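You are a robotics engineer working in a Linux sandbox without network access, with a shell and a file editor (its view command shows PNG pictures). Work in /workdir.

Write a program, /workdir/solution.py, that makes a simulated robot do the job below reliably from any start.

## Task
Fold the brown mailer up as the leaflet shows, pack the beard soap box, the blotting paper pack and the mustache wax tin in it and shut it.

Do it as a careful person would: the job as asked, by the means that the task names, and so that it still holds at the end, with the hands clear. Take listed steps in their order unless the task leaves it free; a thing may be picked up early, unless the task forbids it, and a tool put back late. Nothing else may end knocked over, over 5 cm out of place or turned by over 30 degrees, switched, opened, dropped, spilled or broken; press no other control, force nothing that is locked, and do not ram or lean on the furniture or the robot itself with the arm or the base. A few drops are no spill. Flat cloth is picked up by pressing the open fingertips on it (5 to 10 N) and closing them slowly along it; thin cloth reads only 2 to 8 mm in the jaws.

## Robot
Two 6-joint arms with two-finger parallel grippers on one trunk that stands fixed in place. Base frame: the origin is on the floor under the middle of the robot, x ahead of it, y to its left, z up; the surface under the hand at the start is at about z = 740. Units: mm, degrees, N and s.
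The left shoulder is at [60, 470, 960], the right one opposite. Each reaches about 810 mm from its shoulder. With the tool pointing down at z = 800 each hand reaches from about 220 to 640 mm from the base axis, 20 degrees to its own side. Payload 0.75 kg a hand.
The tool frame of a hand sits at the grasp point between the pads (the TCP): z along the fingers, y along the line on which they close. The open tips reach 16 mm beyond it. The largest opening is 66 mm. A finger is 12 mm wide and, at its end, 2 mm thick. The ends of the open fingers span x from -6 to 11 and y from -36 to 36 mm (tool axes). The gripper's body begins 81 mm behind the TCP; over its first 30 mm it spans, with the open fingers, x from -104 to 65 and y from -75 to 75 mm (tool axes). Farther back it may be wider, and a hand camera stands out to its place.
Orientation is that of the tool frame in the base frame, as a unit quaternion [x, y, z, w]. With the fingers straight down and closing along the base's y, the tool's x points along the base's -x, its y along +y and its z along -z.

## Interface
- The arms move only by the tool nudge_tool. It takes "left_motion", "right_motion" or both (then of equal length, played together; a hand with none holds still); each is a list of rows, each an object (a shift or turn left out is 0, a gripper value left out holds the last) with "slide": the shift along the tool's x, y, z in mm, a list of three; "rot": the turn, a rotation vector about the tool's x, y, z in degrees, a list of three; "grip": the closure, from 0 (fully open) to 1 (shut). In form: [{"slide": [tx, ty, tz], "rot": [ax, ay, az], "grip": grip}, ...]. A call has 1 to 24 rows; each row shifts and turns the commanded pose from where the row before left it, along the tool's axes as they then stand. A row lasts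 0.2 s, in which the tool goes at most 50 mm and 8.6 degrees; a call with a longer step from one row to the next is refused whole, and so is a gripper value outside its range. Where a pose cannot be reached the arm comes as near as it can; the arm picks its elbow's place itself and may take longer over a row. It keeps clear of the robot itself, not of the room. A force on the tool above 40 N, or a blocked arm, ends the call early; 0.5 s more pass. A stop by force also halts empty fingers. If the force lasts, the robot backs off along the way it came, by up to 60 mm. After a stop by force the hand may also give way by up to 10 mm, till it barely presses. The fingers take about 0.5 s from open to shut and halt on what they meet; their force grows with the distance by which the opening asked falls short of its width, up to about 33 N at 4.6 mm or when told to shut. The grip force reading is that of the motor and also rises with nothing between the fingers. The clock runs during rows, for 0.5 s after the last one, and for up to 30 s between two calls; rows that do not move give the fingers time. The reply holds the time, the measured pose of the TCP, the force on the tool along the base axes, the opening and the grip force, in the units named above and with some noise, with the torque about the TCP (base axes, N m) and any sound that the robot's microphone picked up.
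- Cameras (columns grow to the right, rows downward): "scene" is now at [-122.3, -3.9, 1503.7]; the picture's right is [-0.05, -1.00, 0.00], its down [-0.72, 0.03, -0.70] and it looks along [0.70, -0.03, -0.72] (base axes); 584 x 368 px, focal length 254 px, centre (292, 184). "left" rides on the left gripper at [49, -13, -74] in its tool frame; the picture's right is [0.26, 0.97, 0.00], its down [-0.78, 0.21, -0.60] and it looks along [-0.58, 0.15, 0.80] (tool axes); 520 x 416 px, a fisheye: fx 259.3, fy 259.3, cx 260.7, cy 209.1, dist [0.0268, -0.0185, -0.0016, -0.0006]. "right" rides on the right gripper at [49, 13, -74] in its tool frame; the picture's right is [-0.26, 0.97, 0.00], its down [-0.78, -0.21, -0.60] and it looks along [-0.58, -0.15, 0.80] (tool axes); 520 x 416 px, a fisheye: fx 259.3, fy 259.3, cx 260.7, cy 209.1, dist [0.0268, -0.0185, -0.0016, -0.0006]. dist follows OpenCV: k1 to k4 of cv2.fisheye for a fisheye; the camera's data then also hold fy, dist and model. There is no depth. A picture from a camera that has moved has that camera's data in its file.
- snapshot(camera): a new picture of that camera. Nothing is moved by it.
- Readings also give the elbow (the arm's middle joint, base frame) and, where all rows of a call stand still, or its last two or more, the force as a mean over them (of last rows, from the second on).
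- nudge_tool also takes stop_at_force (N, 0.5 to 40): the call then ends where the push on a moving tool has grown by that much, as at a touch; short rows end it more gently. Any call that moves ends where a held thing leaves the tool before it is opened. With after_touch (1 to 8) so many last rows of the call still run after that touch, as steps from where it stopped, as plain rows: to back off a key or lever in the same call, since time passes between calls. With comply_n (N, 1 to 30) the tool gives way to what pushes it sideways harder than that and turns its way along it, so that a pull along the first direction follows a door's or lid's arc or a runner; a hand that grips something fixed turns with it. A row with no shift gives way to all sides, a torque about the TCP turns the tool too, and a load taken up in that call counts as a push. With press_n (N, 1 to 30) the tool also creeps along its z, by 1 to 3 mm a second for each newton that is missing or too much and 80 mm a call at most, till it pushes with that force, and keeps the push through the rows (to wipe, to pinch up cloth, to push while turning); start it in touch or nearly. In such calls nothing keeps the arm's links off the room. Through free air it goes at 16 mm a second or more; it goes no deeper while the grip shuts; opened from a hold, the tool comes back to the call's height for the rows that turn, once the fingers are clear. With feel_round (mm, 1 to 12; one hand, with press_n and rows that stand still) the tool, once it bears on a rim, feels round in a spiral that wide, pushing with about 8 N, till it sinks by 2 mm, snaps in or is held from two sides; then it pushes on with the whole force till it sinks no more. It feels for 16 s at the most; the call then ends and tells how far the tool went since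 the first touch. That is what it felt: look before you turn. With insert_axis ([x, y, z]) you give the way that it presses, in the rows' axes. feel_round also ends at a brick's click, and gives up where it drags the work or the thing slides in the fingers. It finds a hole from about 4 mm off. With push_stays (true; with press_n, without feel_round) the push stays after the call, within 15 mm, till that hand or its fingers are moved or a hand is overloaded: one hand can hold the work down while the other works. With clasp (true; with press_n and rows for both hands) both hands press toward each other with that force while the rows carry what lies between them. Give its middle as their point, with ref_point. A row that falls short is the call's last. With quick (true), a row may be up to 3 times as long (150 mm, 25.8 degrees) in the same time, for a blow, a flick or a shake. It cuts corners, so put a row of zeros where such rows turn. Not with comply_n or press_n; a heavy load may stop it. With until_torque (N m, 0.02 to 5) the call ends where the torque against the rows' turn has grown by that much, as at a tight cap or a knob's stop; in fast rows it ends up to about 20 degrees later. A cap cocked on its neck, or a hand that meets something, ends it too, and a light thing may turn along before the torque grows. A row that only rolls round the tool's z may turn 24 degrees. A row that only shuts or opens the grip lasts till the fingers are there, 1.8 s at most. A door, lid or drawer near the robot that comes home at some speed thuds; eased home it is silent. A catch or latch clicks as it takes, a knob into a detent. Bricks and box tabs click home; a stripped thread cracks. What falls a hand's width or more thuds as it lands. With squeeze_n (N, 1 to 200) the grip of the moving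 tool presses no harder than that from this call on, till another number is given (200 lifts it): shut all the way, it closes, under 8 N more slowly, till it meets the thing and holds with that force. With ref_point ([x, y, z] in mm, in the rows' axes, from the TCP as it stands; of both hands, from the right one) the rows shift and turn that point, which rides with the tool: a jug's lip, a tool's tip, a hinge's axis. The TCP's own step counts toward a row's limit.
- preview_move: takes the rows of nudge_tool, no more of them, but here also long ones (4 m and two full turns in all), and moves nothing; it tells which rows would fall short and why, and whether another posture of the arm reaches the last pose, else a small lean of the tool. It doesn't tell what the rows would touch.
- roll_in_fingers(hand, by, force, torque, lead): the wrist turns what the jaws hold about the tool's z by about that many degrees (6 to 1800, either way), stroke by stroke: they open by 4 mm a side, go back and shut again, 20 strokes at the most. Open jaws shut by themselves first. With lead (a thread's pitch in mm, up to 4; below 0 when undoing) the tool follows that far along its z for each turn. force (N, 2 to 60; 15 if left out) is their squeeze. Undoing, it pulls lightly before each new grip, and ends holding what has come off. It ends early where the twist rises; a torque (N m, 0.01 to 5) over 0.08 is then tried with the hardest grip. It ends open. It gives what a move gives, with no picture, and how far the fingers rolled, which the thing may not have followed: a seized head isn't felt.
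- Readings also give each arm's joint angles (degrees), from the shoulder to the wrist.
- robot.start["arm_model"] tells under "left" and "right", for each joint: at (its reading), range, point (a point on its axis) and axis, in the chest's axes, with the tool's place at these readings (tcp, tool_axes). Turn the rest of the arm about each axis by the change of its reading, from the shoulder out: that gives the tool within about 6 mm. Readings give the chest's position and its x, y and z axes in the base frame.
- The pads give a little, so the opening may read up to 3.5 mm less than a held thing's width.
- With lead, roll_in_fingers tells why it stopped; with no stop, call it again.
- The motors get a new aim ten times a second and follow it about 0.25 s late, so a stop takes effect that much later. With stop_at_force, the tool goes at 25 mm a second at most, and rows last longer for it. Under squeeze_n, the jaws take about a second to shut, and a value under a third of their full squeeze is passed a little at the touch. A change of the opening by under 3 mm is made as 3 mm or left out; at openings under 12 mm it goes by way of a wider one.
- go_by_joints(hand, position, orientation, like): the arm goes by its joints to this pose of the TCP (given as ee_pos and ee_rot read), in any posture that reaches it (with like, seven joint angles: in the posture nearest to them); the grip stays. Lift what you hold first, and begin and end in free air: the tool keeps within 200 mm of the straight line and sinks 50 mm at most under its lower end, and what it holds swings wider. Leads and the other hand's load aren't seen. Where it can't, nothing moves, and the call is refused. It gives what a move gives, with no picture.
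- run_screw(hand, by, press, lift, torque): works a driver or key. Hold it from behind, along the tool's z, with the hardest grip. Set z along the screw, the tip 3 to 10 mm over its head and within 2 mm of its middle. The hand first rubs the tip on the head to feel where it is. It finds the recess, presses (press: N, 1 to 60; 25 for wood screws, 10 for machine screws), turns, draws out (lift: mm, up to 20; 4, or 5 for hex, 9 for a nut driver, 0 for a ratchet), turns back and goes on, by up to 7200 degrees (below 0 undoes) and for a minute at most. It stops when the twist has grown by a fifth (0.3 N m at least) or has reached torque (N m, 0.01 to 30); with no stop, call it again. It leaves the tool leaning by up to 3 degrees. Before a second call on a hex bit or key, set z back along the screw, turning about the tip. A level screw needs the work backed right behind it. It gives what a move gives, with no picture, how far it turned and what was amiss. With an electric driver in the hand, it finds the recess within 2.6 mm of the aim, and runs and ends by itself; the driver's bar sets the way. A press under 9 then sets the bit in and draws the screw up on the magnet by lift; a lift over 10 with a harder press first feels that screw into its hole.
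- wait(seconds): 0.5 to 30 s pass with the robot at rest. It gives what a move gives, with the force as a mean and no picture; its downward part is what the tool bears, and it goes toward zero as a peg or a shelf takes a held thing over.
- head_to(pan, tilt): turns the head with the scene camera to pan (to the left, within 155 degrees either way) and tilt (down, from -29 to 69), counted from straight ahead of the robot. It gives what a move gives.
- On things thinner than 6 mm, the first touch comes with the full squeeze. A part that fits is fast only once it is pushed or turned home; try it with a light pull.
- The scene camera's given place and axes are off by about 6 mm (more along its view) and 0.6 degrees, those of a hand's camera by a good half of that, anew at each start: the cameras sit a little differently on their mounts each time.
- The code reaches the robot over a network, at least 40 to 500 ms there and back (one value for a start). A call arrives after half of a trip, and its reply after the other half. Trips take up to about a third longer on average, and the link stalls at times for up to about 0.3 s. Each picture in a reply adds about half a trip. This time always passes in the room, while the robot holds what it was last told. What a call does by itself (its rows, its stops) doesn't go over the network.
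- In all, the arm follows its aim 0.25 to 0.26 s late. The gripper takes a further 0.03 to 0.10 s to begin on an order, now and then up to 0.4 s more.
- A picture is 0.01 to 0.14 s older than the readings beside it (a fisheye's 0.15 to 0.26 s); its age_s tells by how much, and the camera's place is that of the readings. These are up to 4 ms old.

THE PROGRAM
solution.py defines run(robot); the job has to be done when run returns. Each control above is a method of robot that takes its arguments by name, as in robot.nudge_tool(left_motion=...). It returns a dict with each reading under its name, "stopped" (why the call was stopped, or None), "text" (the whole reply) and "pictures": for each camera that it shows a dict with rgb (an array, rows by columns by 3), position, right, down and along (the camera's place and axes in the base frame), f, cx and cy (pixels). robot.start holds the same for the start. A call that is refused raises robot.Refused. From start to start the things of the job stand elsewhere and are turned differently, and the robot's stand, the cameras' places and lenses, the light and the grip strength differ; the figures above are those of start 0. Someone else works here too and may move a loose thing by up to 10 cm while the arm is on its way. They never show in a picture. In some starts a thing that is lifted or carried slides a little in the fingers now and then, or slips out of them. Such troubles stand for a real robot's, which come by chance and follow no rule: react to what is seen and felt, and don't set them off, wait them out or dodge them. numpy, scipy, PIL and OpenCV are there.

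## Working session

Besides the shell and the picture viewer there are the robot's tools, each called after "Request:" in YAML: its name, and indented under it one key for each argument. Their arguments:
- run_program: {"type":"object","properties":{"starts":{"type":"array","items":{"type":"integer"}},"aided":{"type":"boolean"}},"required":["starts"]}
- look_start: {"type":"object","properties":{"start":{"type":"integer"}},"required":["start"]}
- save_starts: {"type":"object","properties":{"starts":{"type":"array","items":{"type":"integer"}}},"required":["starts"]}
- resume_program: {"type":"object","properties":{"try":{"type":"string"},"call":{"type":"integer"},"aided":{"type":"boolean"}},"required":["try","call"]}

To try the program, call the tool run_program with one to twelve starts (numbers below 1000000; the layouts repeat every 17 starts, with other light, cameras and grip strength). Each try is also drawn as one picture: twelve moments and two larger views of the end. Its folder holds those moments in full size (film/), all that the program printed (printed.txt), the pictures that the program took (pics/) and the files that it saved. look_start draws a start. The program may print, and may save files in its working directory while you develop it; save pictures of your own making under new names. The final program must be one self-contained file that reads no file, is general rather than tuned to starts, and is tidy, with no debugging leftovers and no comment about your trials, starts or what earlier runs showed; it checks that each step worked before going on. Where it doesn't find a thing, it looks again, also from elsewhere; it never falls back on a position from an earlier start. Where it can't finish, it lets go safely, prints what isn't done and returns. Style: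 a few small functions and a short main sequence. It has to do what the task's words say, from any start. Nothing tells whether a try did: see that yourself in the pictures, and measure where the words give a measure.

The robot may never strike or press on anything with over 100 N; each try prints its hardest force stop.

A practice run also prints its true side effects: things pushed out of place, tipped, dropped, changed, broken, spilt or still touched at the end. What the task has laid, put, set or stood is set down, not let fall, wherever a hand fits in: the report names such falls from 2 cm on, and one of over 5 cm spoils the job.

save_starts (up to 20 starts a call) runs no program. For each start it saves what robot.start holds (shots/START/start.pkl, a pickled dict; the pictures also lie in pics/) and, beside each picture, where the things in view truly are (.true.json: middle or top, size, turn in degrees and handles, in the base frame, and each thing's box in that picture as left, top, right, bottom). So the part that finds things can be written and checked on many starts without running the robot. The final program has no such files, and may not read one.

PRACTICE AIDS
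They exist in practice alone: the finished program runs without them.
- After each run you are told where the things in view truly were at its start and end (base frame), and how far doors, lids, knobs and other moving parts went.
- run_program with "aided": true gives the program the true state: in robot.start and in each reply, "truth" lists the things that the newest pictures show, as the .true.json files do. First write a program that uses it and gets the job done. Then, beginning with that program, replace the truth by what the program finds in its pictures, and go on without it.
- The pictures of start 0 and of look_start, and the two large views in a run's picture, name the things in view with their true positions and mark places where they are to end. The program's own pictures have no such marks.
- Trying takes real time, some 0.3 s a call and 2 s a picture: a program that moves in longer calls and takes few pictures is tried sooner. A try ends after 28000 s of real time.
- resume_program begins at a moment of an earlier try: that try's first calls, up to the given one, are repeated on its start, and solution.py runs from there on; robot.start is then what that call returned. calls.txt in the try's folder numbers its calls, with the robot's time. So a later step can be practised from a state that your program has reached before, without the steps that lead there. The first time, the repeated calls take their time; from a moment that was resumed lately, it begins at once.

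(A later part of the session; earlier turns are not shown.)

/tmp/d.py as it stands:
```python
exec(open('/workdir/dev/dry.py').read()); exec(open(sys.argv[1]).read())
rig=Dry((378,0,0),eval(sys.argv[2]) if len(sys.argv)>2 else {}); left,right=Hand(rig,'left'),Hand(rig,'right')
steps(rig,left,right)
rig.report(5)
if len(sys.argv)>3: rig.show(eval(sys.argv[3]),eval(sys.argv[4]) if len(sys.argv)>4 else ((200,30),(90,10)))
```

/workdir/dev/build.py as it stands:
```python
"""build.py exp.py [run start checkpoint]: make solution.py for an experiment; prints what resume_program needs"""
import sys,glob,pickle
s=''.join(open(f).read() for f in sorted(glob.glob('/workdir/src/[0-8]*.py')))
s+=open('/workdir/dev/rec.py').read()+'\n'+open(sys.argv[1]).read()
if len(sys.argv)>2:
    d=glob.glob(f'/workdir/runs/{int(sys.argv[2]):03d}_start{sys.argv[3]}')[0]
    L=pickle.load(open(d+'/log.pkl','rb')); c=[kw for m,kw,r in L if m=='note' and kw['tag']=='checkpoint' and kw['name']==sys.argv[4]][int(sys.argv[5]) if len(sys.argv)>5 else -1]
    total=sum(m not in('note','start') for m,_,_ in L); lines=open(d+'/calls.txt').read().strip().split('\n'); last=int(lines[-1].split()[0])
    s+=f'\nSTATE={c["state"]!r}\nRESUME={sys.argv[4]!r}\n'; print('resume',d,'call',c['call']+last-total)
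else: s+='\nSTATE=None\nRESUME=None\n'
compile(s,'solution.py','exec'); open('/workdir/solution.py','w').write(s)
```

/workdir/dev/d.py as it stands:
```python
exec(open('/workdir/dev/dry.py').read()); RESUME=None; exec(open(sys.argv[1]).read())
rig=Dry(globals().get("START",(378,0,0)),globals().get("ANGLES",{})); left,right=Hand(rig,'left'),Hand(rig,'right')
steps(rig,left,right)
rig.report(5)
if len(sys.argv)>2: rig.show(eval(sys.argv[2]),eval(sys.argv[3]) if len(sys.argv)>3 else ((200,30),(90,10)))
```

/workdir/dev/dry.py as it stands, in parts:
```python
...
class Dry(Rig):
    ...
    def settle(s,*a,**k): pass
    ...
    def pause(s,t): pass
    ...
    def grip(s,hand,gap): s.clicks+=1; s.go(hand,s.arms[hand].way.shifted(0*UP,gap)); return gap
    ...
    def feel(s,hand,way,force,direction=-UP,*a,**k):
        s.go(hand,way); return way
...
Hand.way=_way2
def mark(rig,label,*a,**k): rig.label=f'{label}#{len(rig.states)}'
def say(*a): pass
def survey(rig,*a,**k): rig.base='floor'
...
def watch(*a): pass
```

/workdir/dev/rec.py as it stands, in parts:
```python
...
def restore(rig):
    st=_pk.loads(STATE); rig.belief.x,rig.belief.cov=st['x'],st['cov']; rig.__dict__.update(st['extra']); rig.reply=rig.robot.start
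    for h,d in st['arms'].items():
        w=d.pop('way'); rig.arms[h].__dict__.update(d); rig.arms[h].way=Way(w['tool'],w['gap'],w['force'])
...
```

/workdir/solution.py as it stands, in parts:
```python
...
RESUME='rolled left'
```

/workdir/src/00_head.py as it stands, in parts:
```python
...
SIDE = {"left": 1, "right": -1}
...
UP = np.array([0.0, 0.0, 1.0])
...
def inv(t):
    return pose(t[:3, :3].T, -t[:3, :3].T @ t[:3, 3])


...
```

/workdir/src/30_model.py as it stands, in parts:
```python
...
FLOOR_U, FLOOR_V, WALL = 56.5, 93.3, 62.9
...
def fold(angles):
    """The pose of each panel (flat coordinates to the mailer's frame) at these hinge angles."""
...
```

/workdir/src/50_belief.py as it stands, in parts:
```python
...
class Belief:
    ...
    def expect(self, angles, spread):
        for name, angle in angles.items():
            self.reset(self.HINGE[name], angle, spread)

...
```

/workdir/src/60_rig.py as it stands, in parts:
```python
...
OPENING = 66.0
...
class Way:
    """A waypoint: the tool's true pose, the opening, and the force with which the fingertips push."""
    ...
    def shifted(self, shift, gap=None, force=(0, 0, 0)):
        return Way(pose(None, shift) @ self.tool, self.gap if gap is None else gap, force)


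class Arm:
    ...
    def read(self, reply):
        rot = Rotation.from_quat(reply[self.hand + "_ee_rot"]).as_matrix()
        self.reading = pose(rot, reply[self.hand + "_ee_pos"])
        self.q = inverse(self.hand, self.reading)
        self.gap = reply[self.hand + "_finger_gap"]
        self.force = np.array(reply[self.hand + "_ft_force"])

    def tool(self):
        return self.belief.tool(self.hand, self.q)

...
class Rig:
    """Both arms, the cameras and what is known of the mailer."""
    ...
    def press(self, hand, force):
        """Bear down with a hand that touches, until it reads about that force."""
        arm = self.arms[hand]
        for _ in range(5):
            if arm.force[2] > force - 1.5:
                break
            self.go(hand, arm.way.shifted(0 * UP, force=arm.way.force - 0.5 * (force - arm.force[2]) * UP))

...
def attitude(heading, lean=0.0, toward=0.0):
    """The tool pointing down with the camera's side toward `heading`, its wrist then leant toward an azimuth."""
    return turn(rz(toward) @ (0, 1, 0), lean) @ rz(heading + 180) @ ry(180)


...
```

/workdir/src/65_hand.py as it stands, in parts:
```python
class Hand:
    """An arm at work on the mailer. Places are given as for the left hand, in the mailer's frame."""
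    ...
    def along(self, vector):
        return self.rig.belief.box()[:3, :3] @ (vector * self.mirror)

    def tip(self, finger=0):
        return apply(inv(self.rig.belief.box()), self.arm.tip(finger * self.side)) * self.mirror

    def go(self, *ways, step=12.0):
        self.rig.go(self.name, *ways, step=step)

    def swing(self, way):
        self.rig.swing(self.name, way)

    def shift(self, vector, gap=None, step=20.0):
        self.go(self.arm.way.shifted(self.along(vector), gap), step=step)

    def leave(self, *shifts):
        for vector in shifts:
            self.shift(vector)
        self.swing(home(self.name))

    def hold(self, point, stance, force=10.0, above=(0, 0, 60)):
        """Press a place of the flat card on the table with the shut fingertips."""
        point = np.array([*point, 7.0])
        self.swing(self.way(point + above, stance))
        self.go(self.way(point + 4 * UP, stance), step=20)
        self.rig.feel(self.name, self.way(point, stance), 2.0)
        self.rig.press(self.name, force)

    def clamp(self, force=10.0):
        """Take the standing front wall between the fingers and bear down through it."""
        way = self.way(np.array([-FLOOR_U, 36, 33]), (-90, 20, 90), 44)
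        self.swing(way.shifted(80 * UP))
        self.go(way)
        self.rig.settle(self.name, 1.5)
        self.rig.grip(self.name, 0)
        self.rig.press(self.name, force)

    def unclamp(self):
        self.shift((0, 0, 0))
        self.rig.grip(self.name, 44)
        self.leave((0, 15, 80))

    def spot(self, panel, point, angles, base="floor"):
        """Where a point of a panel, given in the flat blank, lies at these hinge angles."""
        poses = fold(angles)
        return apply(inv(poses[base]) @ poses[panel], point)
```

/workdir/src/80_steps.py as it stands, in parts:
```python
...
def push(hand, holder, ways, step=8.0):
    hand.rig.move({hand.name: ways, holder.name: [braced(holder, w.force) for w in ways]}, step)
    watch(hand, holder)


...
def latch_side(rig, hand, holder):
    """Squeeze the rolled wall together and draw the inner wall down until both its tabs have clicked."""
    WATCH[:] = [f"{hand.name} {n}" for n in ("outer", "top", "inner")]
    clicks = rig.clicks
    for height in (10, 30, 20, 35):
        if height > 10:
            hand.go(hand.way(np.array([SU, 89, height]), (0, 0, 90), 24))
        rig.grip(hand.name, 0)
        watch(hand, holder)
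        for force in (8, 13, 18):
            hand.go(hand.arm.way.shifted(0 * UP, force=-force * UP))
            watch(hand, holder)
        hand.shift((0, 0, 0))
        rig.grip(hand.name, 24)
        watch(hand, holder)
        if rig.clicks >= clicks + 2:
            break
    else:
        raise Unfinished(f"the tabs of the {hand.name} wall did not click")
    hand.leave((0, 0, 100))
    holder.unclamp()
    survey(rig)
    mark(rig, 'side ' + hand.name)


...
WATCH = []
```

```bash
cd /workdir; python3 - <<'E'
p='src/80_steps.py'; s=open(p).read()
s=s.replace('''        for force in (8, 13, 18):
            hand.go(hand.arm.way.shifted(0 * UP, force=-force * UP))
            watch(hand, holder)
''','''        top = hand.tip()[2]
        for force in range(8, 40, 4):
            hand.go(hand.arm.way.shifted(0 * UP, force=-force * UP))
            if hand.tip()[2] < top - 3 or hand.arm.force[2] > 29:
                break
        watch(hand, holder)
''')
s=s.replace('SU = -8\n','''# ---------------------------------------------------------------- shutting

def fold_tuck(hand, holder):
    """Take the tuck flap by its corner and turn it about its crease."""
    upright = hand.rig.belief.angles()
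    grasp = hand.way(hand.spot("tuck", (252, 52, 0), upright), (TUCK_HEADING, 60, 90), 30)
    back = -60 * grasp.tool[:3, 2]

    def way(angle, gap, out=0.0):
        return hand.carried(grasp.shifted(out * back, gap), "tuck", upright, {"back": 90, "tuck": angle})

    WATCH[:] = "back", "lid", "tuck"
    hand.swing(grasp.shifted(back))
    hand.go(grasp)
    hand.rig.settle(hand.name, 1.5)
    hand.rig.grip(hand.name, 4)
    for a in range(15, 121, 15):
        push(hand, holder, [way(a, 4)], step=10)
    hand.rig.pause(5)
    push(hand, holder, [way(a, 4) for a in (100, 85, 70)], step=10)
    hand.rig.grip(hand.name, 30)
    hand.go(way(70, 30, 1))
    hand.leave()
    hand.rig.belief.expect({"tuck": 62}, 8)
    mark(hand.rig, 'tuck')


def fold_wing(hand, holder):
    def way(angle, pushing=1):
        angles = {"back": 89, "lid": pushing * np.interp(angle, (0, 30, 90, 150), (0, 7, 0, -4)), "left wing": angle}
        point = hand.spot("left wing", (168, 125, -3 - 3 * abs(np.cos(np.radians(angle)))), angles)
        stance = [np.interp(angle, (60, 140), pair) for pair in zip(*WING_STANCE)]
        return hand.way(point, stance, force=pushing * 3 * fold(angles)["left wing"][:3, 2])

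    WATCH[:] = "back", "lid", "tuck", hand.name + " wing"
    start = way(-10, 0).shifted(hand.along((15, 0, 0)))
    hand.swing(start.shifted(hand.along((0, 90, 60))))
    hand.go(start)
    for a in range(0, 161, 16):
        push(hand, holder, [way(a)], step=10)
    hand.rig.pause(5)
    watch(hand, holder)
    push(hand, holder, [way(a, 0) for a in range(140, 74, -15)], step=12)
    hand.leave((0, 90, 50))
    hand.rig.belief.expect({hand.name + " wing": 92}, 8)
    mark(hand.rig, 'wing ' + hand.name)


def shut_lid(hand, holder):
    """One fingertip on the tuck flap and one on the lid bring the lid down with the flap inside the front wall."""
    def way(lid, tuck, on_lid, on_tuck, push=(0, 0)):
        angles = {"back": 89.5, "lid": lid, "tuck": tuck}
        rear, front = hand.spot("lid", (229 - on_lid, 30, -1.4), angles), hand.spot("tuck", (229 + on_tuck, 30, -1.4), angles)
        u, _, z = rear - front
        tilt = np.degrees(np.arctan2(z, u))
        stance = -90, np.hypot(tilt, 12), np.degrees(np.arctan2(12, -tilt))
        return hand.way((rear + front) / 2, stance, np.hypot(u, z), force=(push[0], 0, -push[1]))

    def landing(lid, force):
        point = hand.spot("lid", (175, 30, -1.4), {"back": 89.5, "lid": lid, "tuck": 180 - lid})
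        return hand.way(point, (-90, 12, 90), OPENING, LID_FINGER, (0, 0, -force))

    def tipping(tuck, force):
        point = hand.spot("tuck", (229 + 42, 30, -1.4), {"back": 89.5, "lid": 0, "tuck": tuck})
        return hand.way(point, (-90, 12, 90), OPENING, -LID_FINGER, (0, 0, -force))

    WATCH[:] = "back", "lid", "tuck", "left wing", "right wing", "front"
    hand.swing(tipping(55, 0).shifted(30 * UP))
    for w in [tipping(55, 0), tipping(80, 2), tipping(100, 3), way(3, 116, 20, 42, (0, 3)), way(15, 116, 27, 41, (-2, 4)), way(30, 116, 35, 39, (-1, 5)),
              way(45, 116, 43, 37, (0, 6)), way(55, 116, 48, 35, (1, 6)), way(63, 116, 52, 31, (2, 6)), way(72, 110, 54, 24, (2, 6)),
              landing(76, 5), landing(83, 6), landing(90, 8), landing(91, 14)]:
        push(hand, holder, [w], step=6)
    hand.rig.pause(5)
    watch(hand, holder)
    hand.shift((0, 0, 60))
    watch(hand, holder)
    hand.rig.pause(20)
    watch(hand, holder)
    mark(hand.rig, 'shut')


TUCK_HEADING = -90
LID_FINGER = 1
WING_STANCE = (-20, 55, 90), (0, 55, 103)
SU = -8
''')
open(p,'w').write(s)
p='src/65_hand.py'; s=open(p).read()
s+='''
    def carried(self, way, panel, before, after):
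        """A waypoint moved along with a panel from one set of hinge angles to another."""
        box = self.rig.belief.box()
        return Way(box @ fold(after)[panel] @ inv(box @ fold(before)[panel]) @ way.tool, way.gap)
'''
s=s.replace('''def hold(self, point, stance, force=10.0, above=(0, 0, 60)):
        """Press a place of the flat card on the table with the shut fingertips."""
        point = np.array([*point, 7.0])
        self.swing(self.way(point + above, stance))
        self.go(self.way(point + 4 * UP, stance), step=20)
        self.rig.feel(self.name, self.way(point, stance), 2.0)''','''def hold(self, point, stance, force=10.0, above=(0, 0, 60), height=1.4, gap=0.0):
        """Press down on a place of the card with the fingertips."""
        point = np.array([*point, height + 5.6])
        self.swing(self.way(point + above, stance, gap))
        self.go(self.way(point + 4 * UP, stance, gap), step=20)
        self.rig.feel(self.name, self.way(point, stance, gap), 2.0)''')
open(p,'w').write(s)
p='dev/dry.py'; s=open(p).read()
s=s.replace("def mark(rig,label","""_car=Hand.carried
def _car2(s,way,panel,b,a):
    w=_car(s,way,panel,b,a); w.angles=a; return w
Hand.carried=_car2
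def mark(rig,label""")
open(p,'w').write(s)
E
cat > dev/e19.py <<'E'
START=(360,-30,0); ANGLES={'back':89,'front':90,**{f'{h} {n}':90 for h in SIDE for n in ('outer','top','inner','front ear','back ear')}}
def steps(rig,left,right):
    if RESUME in (None,'seated right'):
        right.clamp(20); survey(rig); fold_tuck(left,right); fold_wing(left,right); right.unclamp()
        left.clamp(20); survey(rig); fold_wing(right,left); left.unclamp(); survey(rig); mark(rig,'wings')
    right.hold((-15,90.5),(-90,35,90),18,height=64.5,gap=40); survey(rig); mark(rig,'held')
    shut_lid(left,right); right.leave((0,30,50))
def main(robot):
    rig=Rig(robot); restore(rig); left,right=Hand(rig,'left'),Hand(rig,'right')
    steps(rig,left,right); survey(rig); mark(rig,'end')
E
dev/d.py 2>/dev/null; python3 dev/d.py dev/e19.py; python3 -c "
exec(open('/workdir/dev/lib.py').read()); print(attitude(-90))"
```

```text
 [0-228] l: reach 451 j2 45 roll 0..168 bend 30..86 twist -112..74 r: reach 419 j2 29 roll 0..24 bend 30..80 twist 28..131
     r:tip+/front 0@58, r:f+/front 0@58, r:tip-/front 0@58, r:f-/front 0@58, l:tip+/tuck 1@143, l:f+/tuck 1@143, l:tip-/tuck 0@140, l:f-/tuck 0@140, r:rail/tuck 0@139
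tuck#229 [229-381] l: reach 433 j2 33 roll 0..105 bend 27..81 twist 26..135 r: reach 408 j2 29 roll 24..24 bend 30..30 twist 124..124
     r:tip+/front 0@229, r:f+/front 0@229, r:tip-/front 0@229, r:f-/front 0@229, l:tip+/Lwing 0@292, l:f+/Lwing 0@291, l:f-/Lwing 0@292, l:tip-/Lwing 0@292
wing left#382 [382-653] l: reach 468 j2 36 roll 0..19 bend 35..80 twist 28..139 r: reach 414 j2 30 roll -0..105 bend 30..81 twist 26..129
     r:tip+/front 0@382, r:f+/front 0@382, r:tip-/front 0@382, r:f-/front 0@382, r:rail/tuck 0@390, r:f+/tuck 1@399, l:f-/tuck 4@482, l:rail/tuck 0@490, l:rail/Lwing 0@496, l:tip+/front 0@502, l:f+/front 0@502, l:tip-/front 0@502, l:f-/front 0@502, r:f-/Rwing 0@563, r:tip+/Rwing 0@564, r:f+/Rwing 0@564, r:tip-/Rwing 0@564
wing right#654 [654-714] l: reach 458 j2 36 roll 0..19 bend 35..81 twist 26..137
     l:tip+/front 0@654, l:f+/front 0@654, l:tip-/front 0@654, l:f-/front 0@654, l:rail/Lwing 0@654, l:rail/tuck 0@662, l:f-/tuck 0@670, l:f-/Lwing 2@672, l:tip-/Lwing 3@673
wings#715 [715-759] r: reach 413 j2 22 roll 1..60 bend 31..80 twist 27..93
     r:tip+/Router 4@759, r:tip-/Router 4@759, r:tip+/Rtop 3@759, r:tip-/Rtop 3@759
held#760 [760-865] l: reach 561 j2 46 roll -3..9 bend 47..81 twist 28..151 r: reach 363 j2 22 roll 60..60 bend 31..31 twist 78..78
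     r:tip+/Router 4@760, r:tip-/Router 4@760, r:tip+/Rtop 3@760, r:tip-/Rtop 3@760, l:tip-/tuck 0@817, l:f-/tuck 0@826, l:tip-/lid 0@828, l:f-/lid 0@827, l:tip+/tuck 0@829, r:tip+/Rwing 3@852, l:f+/tuck 0@845, r:tip-/Rwing 3@853, l:f+/lid 0@845, l:tip+/lid 0@848, r:tip+/lid 5@853, r:tip-/lid 5@853
shut#866 [866-907] r: reach 414 j2 21 roll -0..59 bend 32..81 twist 26..85
[[-0. -1.  0.]
 [-1.  0.  0.]
 [-0.  0. -1.]]
```

```bash
cd /workdir; python3 - <<'E'
p='src/80_steps.py'; s=open(p).read()
s=s.replace("LID_FINGER = 1","LID_FINGER = -1")
open(p,'w').write(s)
p='src/65_hand.py'; s=open(p).read()
a=s.index('    def clamp'); b=s.index('    def spot')
s=s[:a]+'''    def hold_ridge(self):
        self.hold((-25, 89), (0, 45, 90), 16, (0, 30, 50), 64.5)

    def clamp(self, force=10.0, place=36.0, lean=20.0):
        """Take the standing front wall between the fingers and bear down through it."""
        way = self.way(np.array([-FLOOR_U, place, 33]), (-90, lean, 90), 44)
        self.swing(way.shifted(self.along((-35, 10, 75))))
        self.go(way.shifted(42 * UP), way)
        self.rig.settle(self.name, 1.5)
        self.rig.grip(self.name, 0)
        self.rig.press(self.name, force)

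    def unclamp(self):
        self.shift((0, 0, 0))
        self.rig.grip(self.name, 44)
        self.leave((0, 5, 45), (-35, 10, 35))

'''+s[b:]
open(p,'w').write(s)
E
cat > dev/e19.py <<'E'
START=(360,-30,0); ANGLES={'back':89,'front':90,**{f'{h} {n}':90 for h in SIDE for n in ('outer','top','inner','front ear','back ear')}}
def steps(rig,left,right):
    if RESUME in (None,'seated right'):
        right.hold_ridge(); survey(rig); fold_tuck(left,right); right.leave((0,30,50)); survey(rig)
        right.clamp(20,20,10); survey(rig); fold_wing(left,right); right.unclamp(); survey(rig)
        left.clamp(20,20,10); survey(rig); fold_wing(right,left); left.unclamp(); survey(rig); mark(rig,'wings')
    right.hold_ridge(); survey(rig); mark(rig,'held')
    shut_lid(left,right); right.leave((0,30,50))
def main(robot):
    rig=Rig(robot); restore(rig); left,right=Hand(rig,'left'),Hand(rig,'right')
    steps(rig,left,right); survey(rig); mark(rig,'end')
E
python3 dev/d.py dev/e19.py | sed 's/[lr]:\(tip\|f\)[+-]\/front [0-9]*@[0-9]*,\? \?//g'
```

```text
 [0-231] l: reach 451 j2 45 roll 0..168 bend 30..86 twist -112..74 r: reach 412 j2 23 roll 1..86 bend 35..80 twist 28..153
     r:tip+/Rtop 4@61, l:tip+/tuck 1@146, l:f+/tuck 1@146, l:tip-/tuck 0@143, l:f-/tuck 0@143
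tuck#232 [232-514] l: reach 433 j2 33 roll 0..105 bend 27..81 twist 26..135 r: reach 456 j2 34 roll 0..84 bend 35..81 twist 26..153
     r:rail/tuck 0@352, l:tip+/Lwing 0@425, l:f+/Lwing 0@424, l:f-/Lwing 0@425, l:tip-/Lwing 0@425
wing left#515 [515-805] l: reach 507 j2 42 roll 0..6 bend 50..80 twist 28..152 r: reach 452 j2 34 roll -0..105 bend 33..81 twist 26..147
     r:rail/tuck 0@523, l:rail/tuck 1@645, r:f-/Rwing 0@715, r:tip+/Rwing 0@716, r:f+/Rwing 0@716, r:tip-/Rwing 0@716
wing right#806 [806-874] l: reach 503 j2 42 roll 0..6 bend 50..81 twist 26..151
     l:rail/tuck 0@814
wings#875 [875-936] r: reach 412 j2 23 roll 1..86 bend 35..80 twist 28..153
     r:tip+/Rtop 4@936
held#937 [937-1041] l: reach 595 j2 47 roll -3..9 bend 47..92 twist 27..151 r: reach 337 j2 23 roll 86..86 bend 35..35 twist 141..141
     r:tip+/Rtop 4@937, l:tip+/tuck 0@1003, l:f+/tuck 1@1025, l:tip-/lid 0@1011, l:f-/lid 1@1011, l:f-/tuck 2@1011, l:f+/lid 4@1026, r:tip-/Rwing 4@1029
shut#1042 [1042-1103] r: reach 414 j2 21 roll -0..84 bend 35..81 twist 26..153
```

```bash
cd /workdir; python3 - <<'E'
p='src/65_hand.py'; s=open(p).read()
s=s.replace("way.shifted(self.along((-35, 10, 75))))\n        self.go(way.shifted(42 * UP), way)","way.shifted(self.along((-45, 10, 75))))\n        self.go(way.shifted(self.along((-14, 0, 42))), way)")
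s=s.replace("self.leave((0, 5, 45), (-35, 10, 35))","self.leave((-12, 5, 45), (-35, 10, 35))")
open(p,'w').write(s)
p='src/80_steps.py'; s=open(p).read()
s=s.replace("np.hypot(tilt, 12), np.degrees(np.arctan2(12, -tilt))","np.hypot(tilt, 22), np.degrees(np.arctan2(22, -tilt))").replace("(-90, 12, 90), OPENING","(-90, 22, 90), OPENING")
open(p,'w').write(s)
E
python3 dev/d.py dev/e19.py "[1003,1011,1020,1030]" "((90,5),(200,25))" | sed 's/[lr]:\(tip\|f\)[+-]\/front [0-9]*@[0-9]*,\? \?//g' | tail -9; python3 dev/build.py dev/e19.py 40 15 "seated right"
```

```text
wing left#514 [514-803] l: reach 503 j2 42 roll 0..6 bend 50..80 twist 28..153 r: reach 452 j2 34 roll -0..105 bend 33..81 twist 26..148
     r:f-/Rwing 0@713, r:tip+/Rwing 0@714, r:f+/Rwing 0@714, r:tip-/Rwing 0@714
wing right#804 [804-875] l: reach 503 j2 42 roll 0..6 bend 50..81 twist 26..153
     
wings#876 [876-937] r: reach 412 j2 23 roll 1..86 bend 35..80 twist 28..153
     r:tip+/Rtop 4@937
held#938 [938-1027] l: reach 566 j2 37 roll 0..20 bend 33..81 twist 28..143 r: reach 337 j2 23 roll 86..86 bend 35..35 twist 141..141
     r:tip+/Rtop 4@938, l:tip+/tuck 0@989, l:f+/tuck 1@1011, l:tip-/lid 0@997, l:f-/lid 1@997, l:f-/tuck 2@997, l:f+/lid 4@1012, r:tip-/Rwing 4@1015
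shut#1028 [1028-1089] r: reach 414 j2 21 roll -0..84 bend 35..81 twist 26..153
resume /workdir/runs/040_start15 call 555
```

View /tmp/a.png

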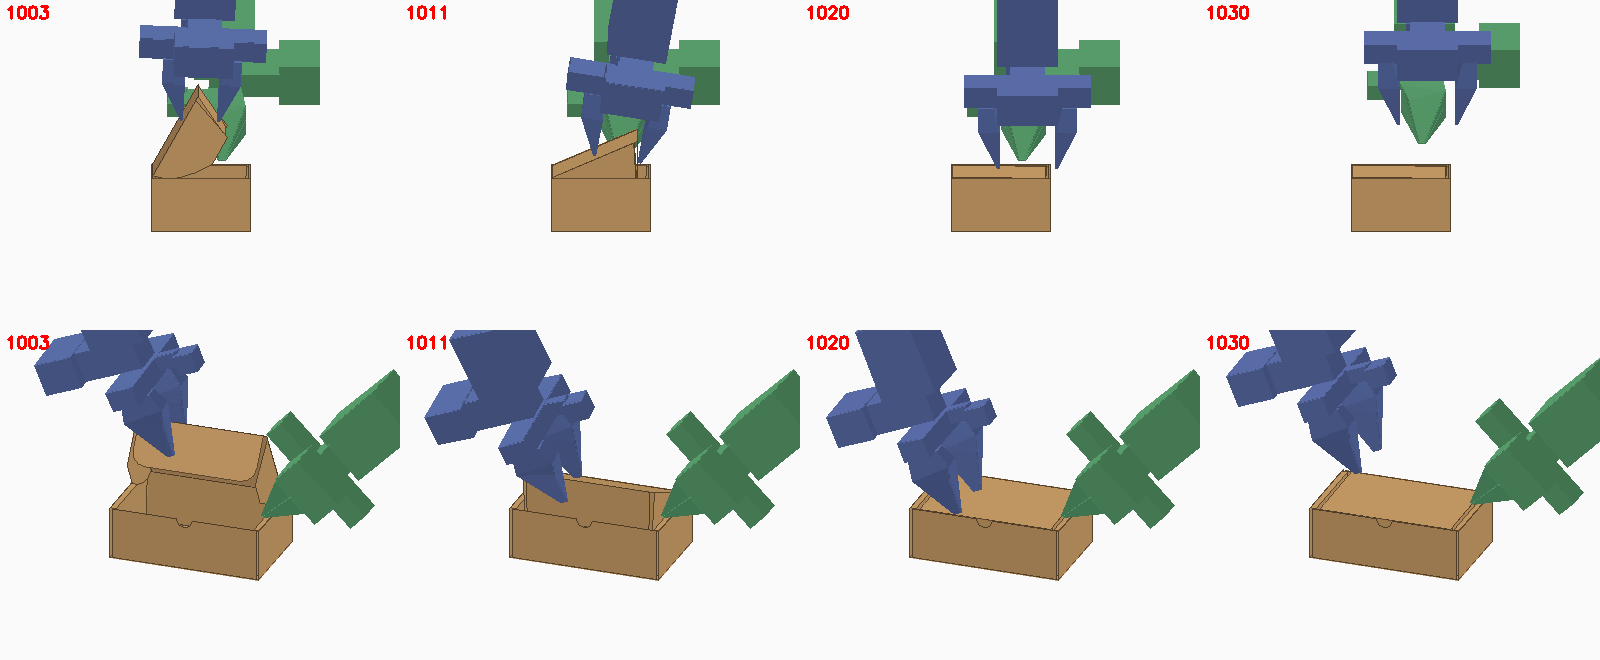

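Request:
resume_program:
  try: "040_start15"
  call: 555
  aided: true

```text
start 15: the program ran to its end; ended at 1279 s after 157 calls; force stops 0; side effects: none; picture: runs/041_start15/film.png
truly, at the start (base frame, mm): brown mailer middle [318.0, -7.0, 741.0], turned -86.0 degrees; beard soap box middle [407.0, 363.0, 750.0], turned -117.0 degrees; brown mailer inside top [322.0, -7.0, 743.0], turned -86.0 degrees; blotting paper pack middle [553.0, 312.0, 749.0], turned 105.0 degrees; mustache wax tin middle [384.0, -289.0, 749.0], turned -163.0 degrees; brown mailer left inner wall middle [305.0, 186.0, 741.0], turned to 0.0 degrees (shut 90.0, open 0.0); brown mailer left wall top middle [307.0, 152.0, 741.0], turned to 0.0 degrees (shut 90.0, open 0.0); brown mailer right front ear middle [239.0, -128.0, 741.0], turned to -0.0 degrees (shut 90.0, open 0.0); brown mailer right outer wall middle [326.0, -132.0, 741.0], turned to -0.0 degrees (shut 90.0, open 0.0); brown mailer left back ear middle [397.0, 113.0, 741.0], turned to 0.0 degrees (shut 90.0, open 0.0); brown mailer front wall middle [230.0, -13.0, 741.0], turned to 0.0 degrees (shut 90.0, open 0.0); brown mailer left outer wall middle [309.0, 117.0, 741.0], turned to -0.0 degrees (shut 90.0, open 0.0); brown mailer right wall top middle [328.0, -167.0, 741.0], turned to 0.0 degrees (shut 90.0, open 0.0); brown mailer right inner wall middle [331.0, -201.0, 741.0], turned to 0.0 degrees (shut 90.0, open 0.0); brown mailer right back ear middle [412.0, -116.0, 741.0], turned to 0.0 degrees (shut 90.0, open 0.0); brown mailer left lid wing middle [485.0, 109.0, 741.0], turned to 0.0 degrees (shut 90.0, open 0.0)
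truly, at the end (base frame, mm): brown mailer middle [353.0, -66.0, 742.0], turned -95.0 degrees; beard soap box middle [407.0, 363.0, 750.0], turned -117.0 degrees; brown mailer inside top [357.0, -67.0, 743.0], turned -95.0 degrees; blotting paper pack middle [553.0, 312.0, 749.0], turned 105.0 degrees; mustache wax tin middle [371.0, -284.0, 749.0], turned -152.0 degrees; brown mailer left wall top middle [361.0, 24.0, 805.0], turned to 81.5 degrees (shut 90.0, open 0.0); brown mailer lid middle [354.0, -66.0, 802.0], turned to 91.2 degrees (shut 90.0, open 0.0); brown mailer left inner wall middle [361.0, 20.0, 775.0], turned to 97.8 degrees (shut 90.0, open 0.0); brown mailer left front ear middle [330.0, 26.0, 772.0], turned to 89.5 degrees (shut 90.0, open 0.0); brown mailer left outer wall middle [362.0, 27.0, 773.0], turned to 89.6 degrees (shut 90.0, open 0.0); brown mailer tuck flap middle [299.0, -61.0, 772.0], turned to 88.4 degrees (shut 90.0, open 0.0); brown mailer front wall middle [296.0, -61.0, 773.0], turned to 89.3 degrees (shut 90.0, open 0.0); brown mailer left back ear middle [392.0, 21.0, 771.0], turned to 89.5 degrees (shut 90.0, open 0.0); brown mailer back wall middle [409.0, -71.0, 773.0], turned to 91.0 degrees (shut 90.0, open 0.0); brown mailer right wall top middle [345.0, -156.0, 804.0], turned to 94.9 degrees (shut 90.0, open 0.0); brown mailer right lid wing middle [347.0, -145.0, 779.0], turned to 98.6 degrees (shut 90.0, open 0.0)
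truly, parts that move: brown mailer left inner wall turns from 90 (shut) to 0 (open) degrees: 0 at the start, 0 to 109.7 on the way, 97.8 at the end; brown mailer left wall top turns from 90 (shut) to 0 (open) degrees: 0 at the start, 0 to 98.1 on the way, 81.5 at the end; brown mailer right front ear turns from 90 (shut) to 0 (open) degrees: -0 at the start, -0 to 96.9 on the way, 89.5 at the end; brown mailer right outer wall turns from 90 (shut) to 0 (open) degrees: -0 at the start, -0 to 90.5 on the way, 89.6 at the end; brown mailer left back ear turns from 90 (shut) to 0 (open) degrees: 0 at the start, 0 to 89.6 on the way, 89.5 at the end; brown mailer front wall turns from 90 (shut) to 0 (open) degrees: 0 at the start, 0 to 91.1 on the way, 89.3 at the end; brown mailer left outer wall turns from 90 (shut) to 0 (open) degrees: -0 at the start, -0 to 90 on the way, 89.6 at the end; brown mailer right wall top turns from 90 (shut) to 0 (open) degrees: 0 at the start, 0 to 98.6 on the way, 94.9 at the end
```

```bash
cd /workdir; dev/ss 2>&1 | cut -c1-150 | sed 's/Louter.*Router [0-9]*//; s/[LR]\(front\|back\)E [0-9]* //g'
```

```text
/workdir/runs/041_start15
[0] shares 0.92
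[0] 90 4 3 | want [ 51  52 195] off [-0.6  0.6 -3.8] gap 5 F [ 2 -2 -1] [-2 -2 17]
[0] - 6 15 | want [ 45  52 192] off [-2.5 -0.8 -2.8] gap 5 F [ 1 -1  0] [ 1  2 15]
[0] - 6 28 | want [ 40  52 189] off [-0.   0.5 -1.8] gap 6 F [-1  2  4] [ 1  1 15]
[0] - 6 45 | want [ 37  52 184] off [ 1.3  0.7 -0.7] gap 5 F [-1  2  6] [ 2  2 15]
[0] - 6 60 | want [ 34  52 178] off [2.  0.3 0.6] gap 5 F [-1  2  5] [ 2  3 15]
[0] - 6 77 | want [ 34  52 172] off [ 3.1 -0.3  2.3] gap 5 F [-1  4  8] [ 2  2 15]
[0] - 6 96 | want [ 34  52 167] off [ 2.4 -0.1  2.8] gap 5 F [-2  3  7] [ 2  3 16]
[0] - 6 114 | want [ 37  52 161] off [ 1.7 -0.6  3.8] gap 5 F [-2  3  9] [ 3  2 15]
[0] - 4 69 | want [ 35  52 180] off [ 1.6  0.1 -1.1] gap 4 F [ 0  1 -2] [ 1  3 15]
[1] T tuck front 90 back 90 tuck 67 Ltop 81 Router 90 Rtop 88 Rinner 91 | box 362 -39 742 -3 0 bel [358.9 -39.4  -1. ] F [ 1  0 -
[2] JUMPED
[2] shares 0.89
[3] shares 0.74
[3] - - - 6 | want [ 64 125 111] off [-6.8 -2.5 -3.5] gap 0 F [ 3 -1 -1] [ 0  4 16]
[3] - - - 13 | want [ 49 125 111] off [-5.5 -2.2 -2.7] gap 0 F [ 5 -1 -2] [ 0  3 18]
[3] - - - 26 | want [ 35 121 109] off [-3.2 -0.8 -2.4] gap 0 F [ 6 -1 -1] [ 0  2 21]
[3] - - - 40 | want [ 26 114 109] off [-3.  -0.9 -2.6] gap 0 F [ 5  0 -2] [ 0  2 21]
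[3] - - - 56 | want [ 19 105 110] off [-2.7 -0.3 -1.7] gap 0 F [ 3 -1 -3] [ 0  1 21]
[3] - - - 76 | want [ 16  93 111] off [-2.1 -1.3 -1.4] gap 0 F [ 3  0 -2] [ 1  2 20]
[3] - 2 - 89 | want [ 16  81 113] off [ 3.5  3.  -0.8] gap 0 F [ 1  4 -1] [ 2  1 20]
[3] - -2 - 116 | want [ 18  70 113] off [-0.9 -1.1 -0.9] gap 0 F [-2  4  0] [ 3  2 22]
[3] - -3 - 134 | want [ 24  59 114] off [ 1.2 -0.4 -0.4] gap 0 F [-3  4  1] [ 3  2 22]
[3] - -4 66 152 | want [ 32  50 114] off [ 3.1  0.5 -0.6] gap 0 F [-3  3  1] [ 4  3 20]
[3] - -4 66 169 | want [ 42  43 113] off [ 2.9  0.8 -0.5] gap 0 F [-4  2  2] [ 3  3 20]
[3] - -4 66 171 | want [ 42  43 113] off [ 3.9  0.7 -0.1] gap 0 F [-3  2  0] [ 3  3 21]
[3] - - - 100 | want [ 17  93 112] off [ 2.8  1.3 -2.2] gap 0 F [-3  2  1] [ 2  2 20]
[4] T wing left front 90 back 89  Rtop 88 Rinner 91 | box 355 -54 742 -5 0 bel [3
[5] shares 0.79
[6] shares 0.81
[6] - - - 7 | want [ 64 125 111] off [-5.7 -3.  -3.3] gap 0 F [ 3  0 -2] [-1 -3 21]
[6] - - - 16 | want [ 49 125 111] off [-5.3 -3.5 -2.9] gap 0 F [ 5 -1 -2] [-1  0 20]
[6] - - - 28 | want [ 35 121 109] off [-1.9 -1.1 -1.6] gap 0 F [ 4  1 -1] [-2  0 19]
[6] - - - 44 | want [ 26 114 109] off [-2.  -1.5 -2. ] gap 0 F [ 4  1 -2] [ 0  0 17]
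[6] - - - 61 | want [ 19 105 110] off [-2.1 -1.6 -0.8] gap 0 F [ 4  2 -2] [ 1 -2 22]
[6] - - - 80 | want [ 16  93 111] off [-1.7 -1.6 -0.2] gap 0 F [ 3  1 -2] [ 1 -2 20]
[6] - -0 - 103 | want [ 16  81 113] off [-0.3 -3.   0.1] gap 0 F [-1  2  0] [ 2  0 17]
[6] - -1 - 117 | want [ 18  70 113] off [-0.7 -1.8 -3.4] gap 0 F [-3  2  1] [ 3 -2 18]
[6] - -2 - 133 | want [ 24  59 114] off [ 0.6 -1.3 -3.7] gap 0 F [-3  2  0] [ 3 -2 18]
[6] - -3 67 149 | want [ 32  50 114] off [ 2.  -0.1 -2.4] gap 0 F [-3  2  2] [ 4 -4 20]
[6] - -3 67 167 | want [ 42  43 113] off [ 3.6  1.  -3.4] gap 0 F [-3  3  2] [ 4 -4 20]
[6] - -3 67 168 | want [ 42  43 113] off [ 4.6  0.4 -3.1] gap 0 F [-3  2  1] [ 3 -4 20]
[6] - - - 99 | want [ 17  93 112] off [ 1.7 -1.2 -2.3] gap 0 F [-1  1  1] [ 1 -2 20]
[7] T wing right front 89 back 89  Rtop 88 Rinner 91 | box 359 -52 742 -5 0 bel [
[8] shares 0.66
[9] T wings back 89 tuck 66 Ltop 81 Lwing 100 Router 90 Rtop 88 Rinner 91 Rwing 99 | box 359 -56 741 -5 0 bel [359.8 -51.   -5. ]
[10] shares 0.71
[11] T held front 89 back 89 tuck 66 Ltop 81 Router 90 Rtop 94 Rinner 86 Rwing 99 | box 359 -56 741 -5 0 bel [359.8 -51.   -5. ] 
[11] 89 -1 66 100 99 89 | want [ 58  30 198] off [-0.7  1.  -2.1] gap 66 F [ 5 -6  1] [ 1  1 16]
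[11] 90 2 87 100 99 89 | want [ 50  30 182] off [-1.4  1.8 -3.6] gap 66 F [ 4 -5  2] [ 0  1 15]
[11] - 3 107 100 99 89 | want [ 49  30 167] off [-1.8  1.6 -3.9] gap 66 F [0 0 4] [ 1  1 16]
[11] - 7 115 100 99 89 | want [ 35  30 153] off [-1.5  1.5  2.3] gap 40 F [ 2 -2  6] [ 0  0 15]
[11] - 15 115 100 99 90 | want [ 18  30 143] off [-5.3 -0.6  0.3] gap 41 F [ 3 -1  4] [-2 -1 15]
[11] - 31 115 100 99 90 | want [  1  30 128] off [-5.2 -0.2 -0.2] gap 41 F [ 1 -2  5] [-1 -1 15]
[11] - 50 112 100 99 - | want [-11  30 109] off [-7.5  0.4 -3.6] gap 46 F [ 0 -4  3] [ 0  0 16]
[11] - 56 114 100 99 - | want [-16  30  96] off [-4.7  0.   0.5] gap 46 F [ 0 -2  5] [ 3  2 14]
[11] - 71 110 100 99 - | want [-18  30  87] off [-5.9  0.9 -5.4] gap 50 F [-4  0  7] [ 1  1 16]
[11] - 80 98 100 99 - | want [-21  30  78] off [-5.2  1.3 -5.7] gap 54 F [-2 -2  6] [ 2  0 17]
[11] - 82 96 100 101 - | want [-29  30  78] off [ 3.5  4.4 -5.2] gap 66 F [0 2 4] [ 2  4 16]
[11] - 86 93 100 111 - | want [-31  30  72] off [ 3.9  4.6 -2.6] gap 66 F [1 0 9] [ 3  2 12]
[11] - 91 - 100 100 - | want [-32  30  65] off [ 4.   5.1 -1.1] gap 66 F [-2  3 18] [ 1  2 15]
[11] - 92 - 100 99 - | want [-32  30  64] off [ 4.1  5.3 -0.3] gap 66 F [ 0  3 23] [ 1  1 13]
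[11] - 92 - 100 99 - | want [-32  30  64] off [ 4.1  5.4 -0.4] gap 66 F [ 0  2 23] [ 1  1 16]
[11] - 91 88 100 99 89 | want [-32  30 124] off [ 1.2  0.  -1.5] gap 66 F [ 1 -1 -2] [ 1 -1 16]
[11] - 91 88 99 99 89 | want [-32  30 124] off [ 1.6 -1.8  5.6] gap 66 F [ 1 -1 -2] [ 0  2 16]
[12] T shut front 89 lid 91 Ltop 82 Linner 98 Router 90 Rtop 95 Rinner 85 Rwing 99 | box 359 -57 741 -5 0 bel [359.8 -
[13] JUMPED
[13] shares 0.34
[14] T end front 89 back 91 lid 91 Louter 90 Ltop 82 Linner 98 Rtop 95 Rinner 85 Rwing 99 | box 353 -66 742 -5 0 bel [353. -66.  
```

```bash
cd /workdir; python3 - <<'E'
from PIL import Image
im=Image.open('runs/041_start15/film.png'); print(im.size); w,h=im.size
im.crop((0,int(h*.58),w,h)).resize((int(w*.6),int(h*.42*.6))).save('/tmp/a.png')
E
```

```text
(1280, 1000)
```

View /tmp/a.png

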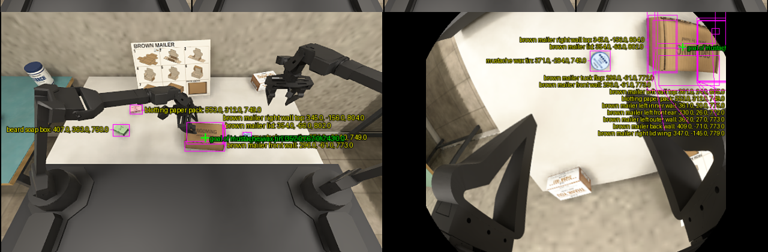

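```bash
cd /workdir; ls; ls src dev; wc -l src/*.py dev/*.py | tail -80
```

```text
dev
pics
runs
shots
solution.py
src
start0
dev:
build.py
cal1.pkl
cal1.py
cal2.py
cal3.py
cal4.pkl
cal4.py
cal5.py
d.py
dd
de
dry.py
e1.py
e10.py
e11.py
e12.py
e13.py
e14.py
e15.py
e16.py
e17.py
e18.py
e19.py
e2.py
e3.py
e4.py
e5.py
e6.py
e7.py
e8.py
e9.py
e_cal.py
fing.py
geo.py
kin.py
lib.py
lib0.py
mosaic.png
mosaic.py
moves.py
poses004.pkl
rec.py
series.py
show.py
ss
true_poses.npy
view.py

src:
00_head.py
10_kin.py
30_model.py
40_vision.py
50_belief.py
60_rig.py
65_hand.py
70_setup.py
80_steps.py
    72 src/00_head.py
    54 src/10_kin.py
   106 src/30_model.py
   150 src/40_vision.py
   144 src/50_belief.py
   217 src/60_rig.py
    66 src/65_hand.py
    26 src/70_setup.py
   380 src/80_steps.py
    11 dev/build.py
    14 dev/cal1.py
    38 dev/cal2.py
    14 dev/cal3.py
    23 dev/cal4.py
    19 dev/cal5.py
     5 dev/d.py
   182 dev/dry.py
    14 dev/e1.py
     8 dev/e10.py
    24 dev/e11.py
     7 dev/e12.py
     6 dev/e13.py
     6 dev/e14.py
    43 dev/e15.py
     7 dev/e16.py
     7 dev/e17.py
    16 dev/e18.py
    11 dev/e19.py
    22 dev/e2.py
    21 dev/e3.py
    14 dev/e4.py
     9 dev/e5.py
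    19 dev/e6.py
    11 dev/e7.py
     6 dev/e8.py
    13 dev/e9.py
    40 dev/e_cal.py
    50 dev/fing.py
    31 dev/geo.py
    31 dev/kin.py
    35 dev/lib.py
    53 dev/lib0.py
    69 dev/mosaic.py
    12 dev/moves.py
    79 dev/rec.py
    15 dev/series.py
     6 dev/show.py
    20 dev/view.py
  2226 total
```

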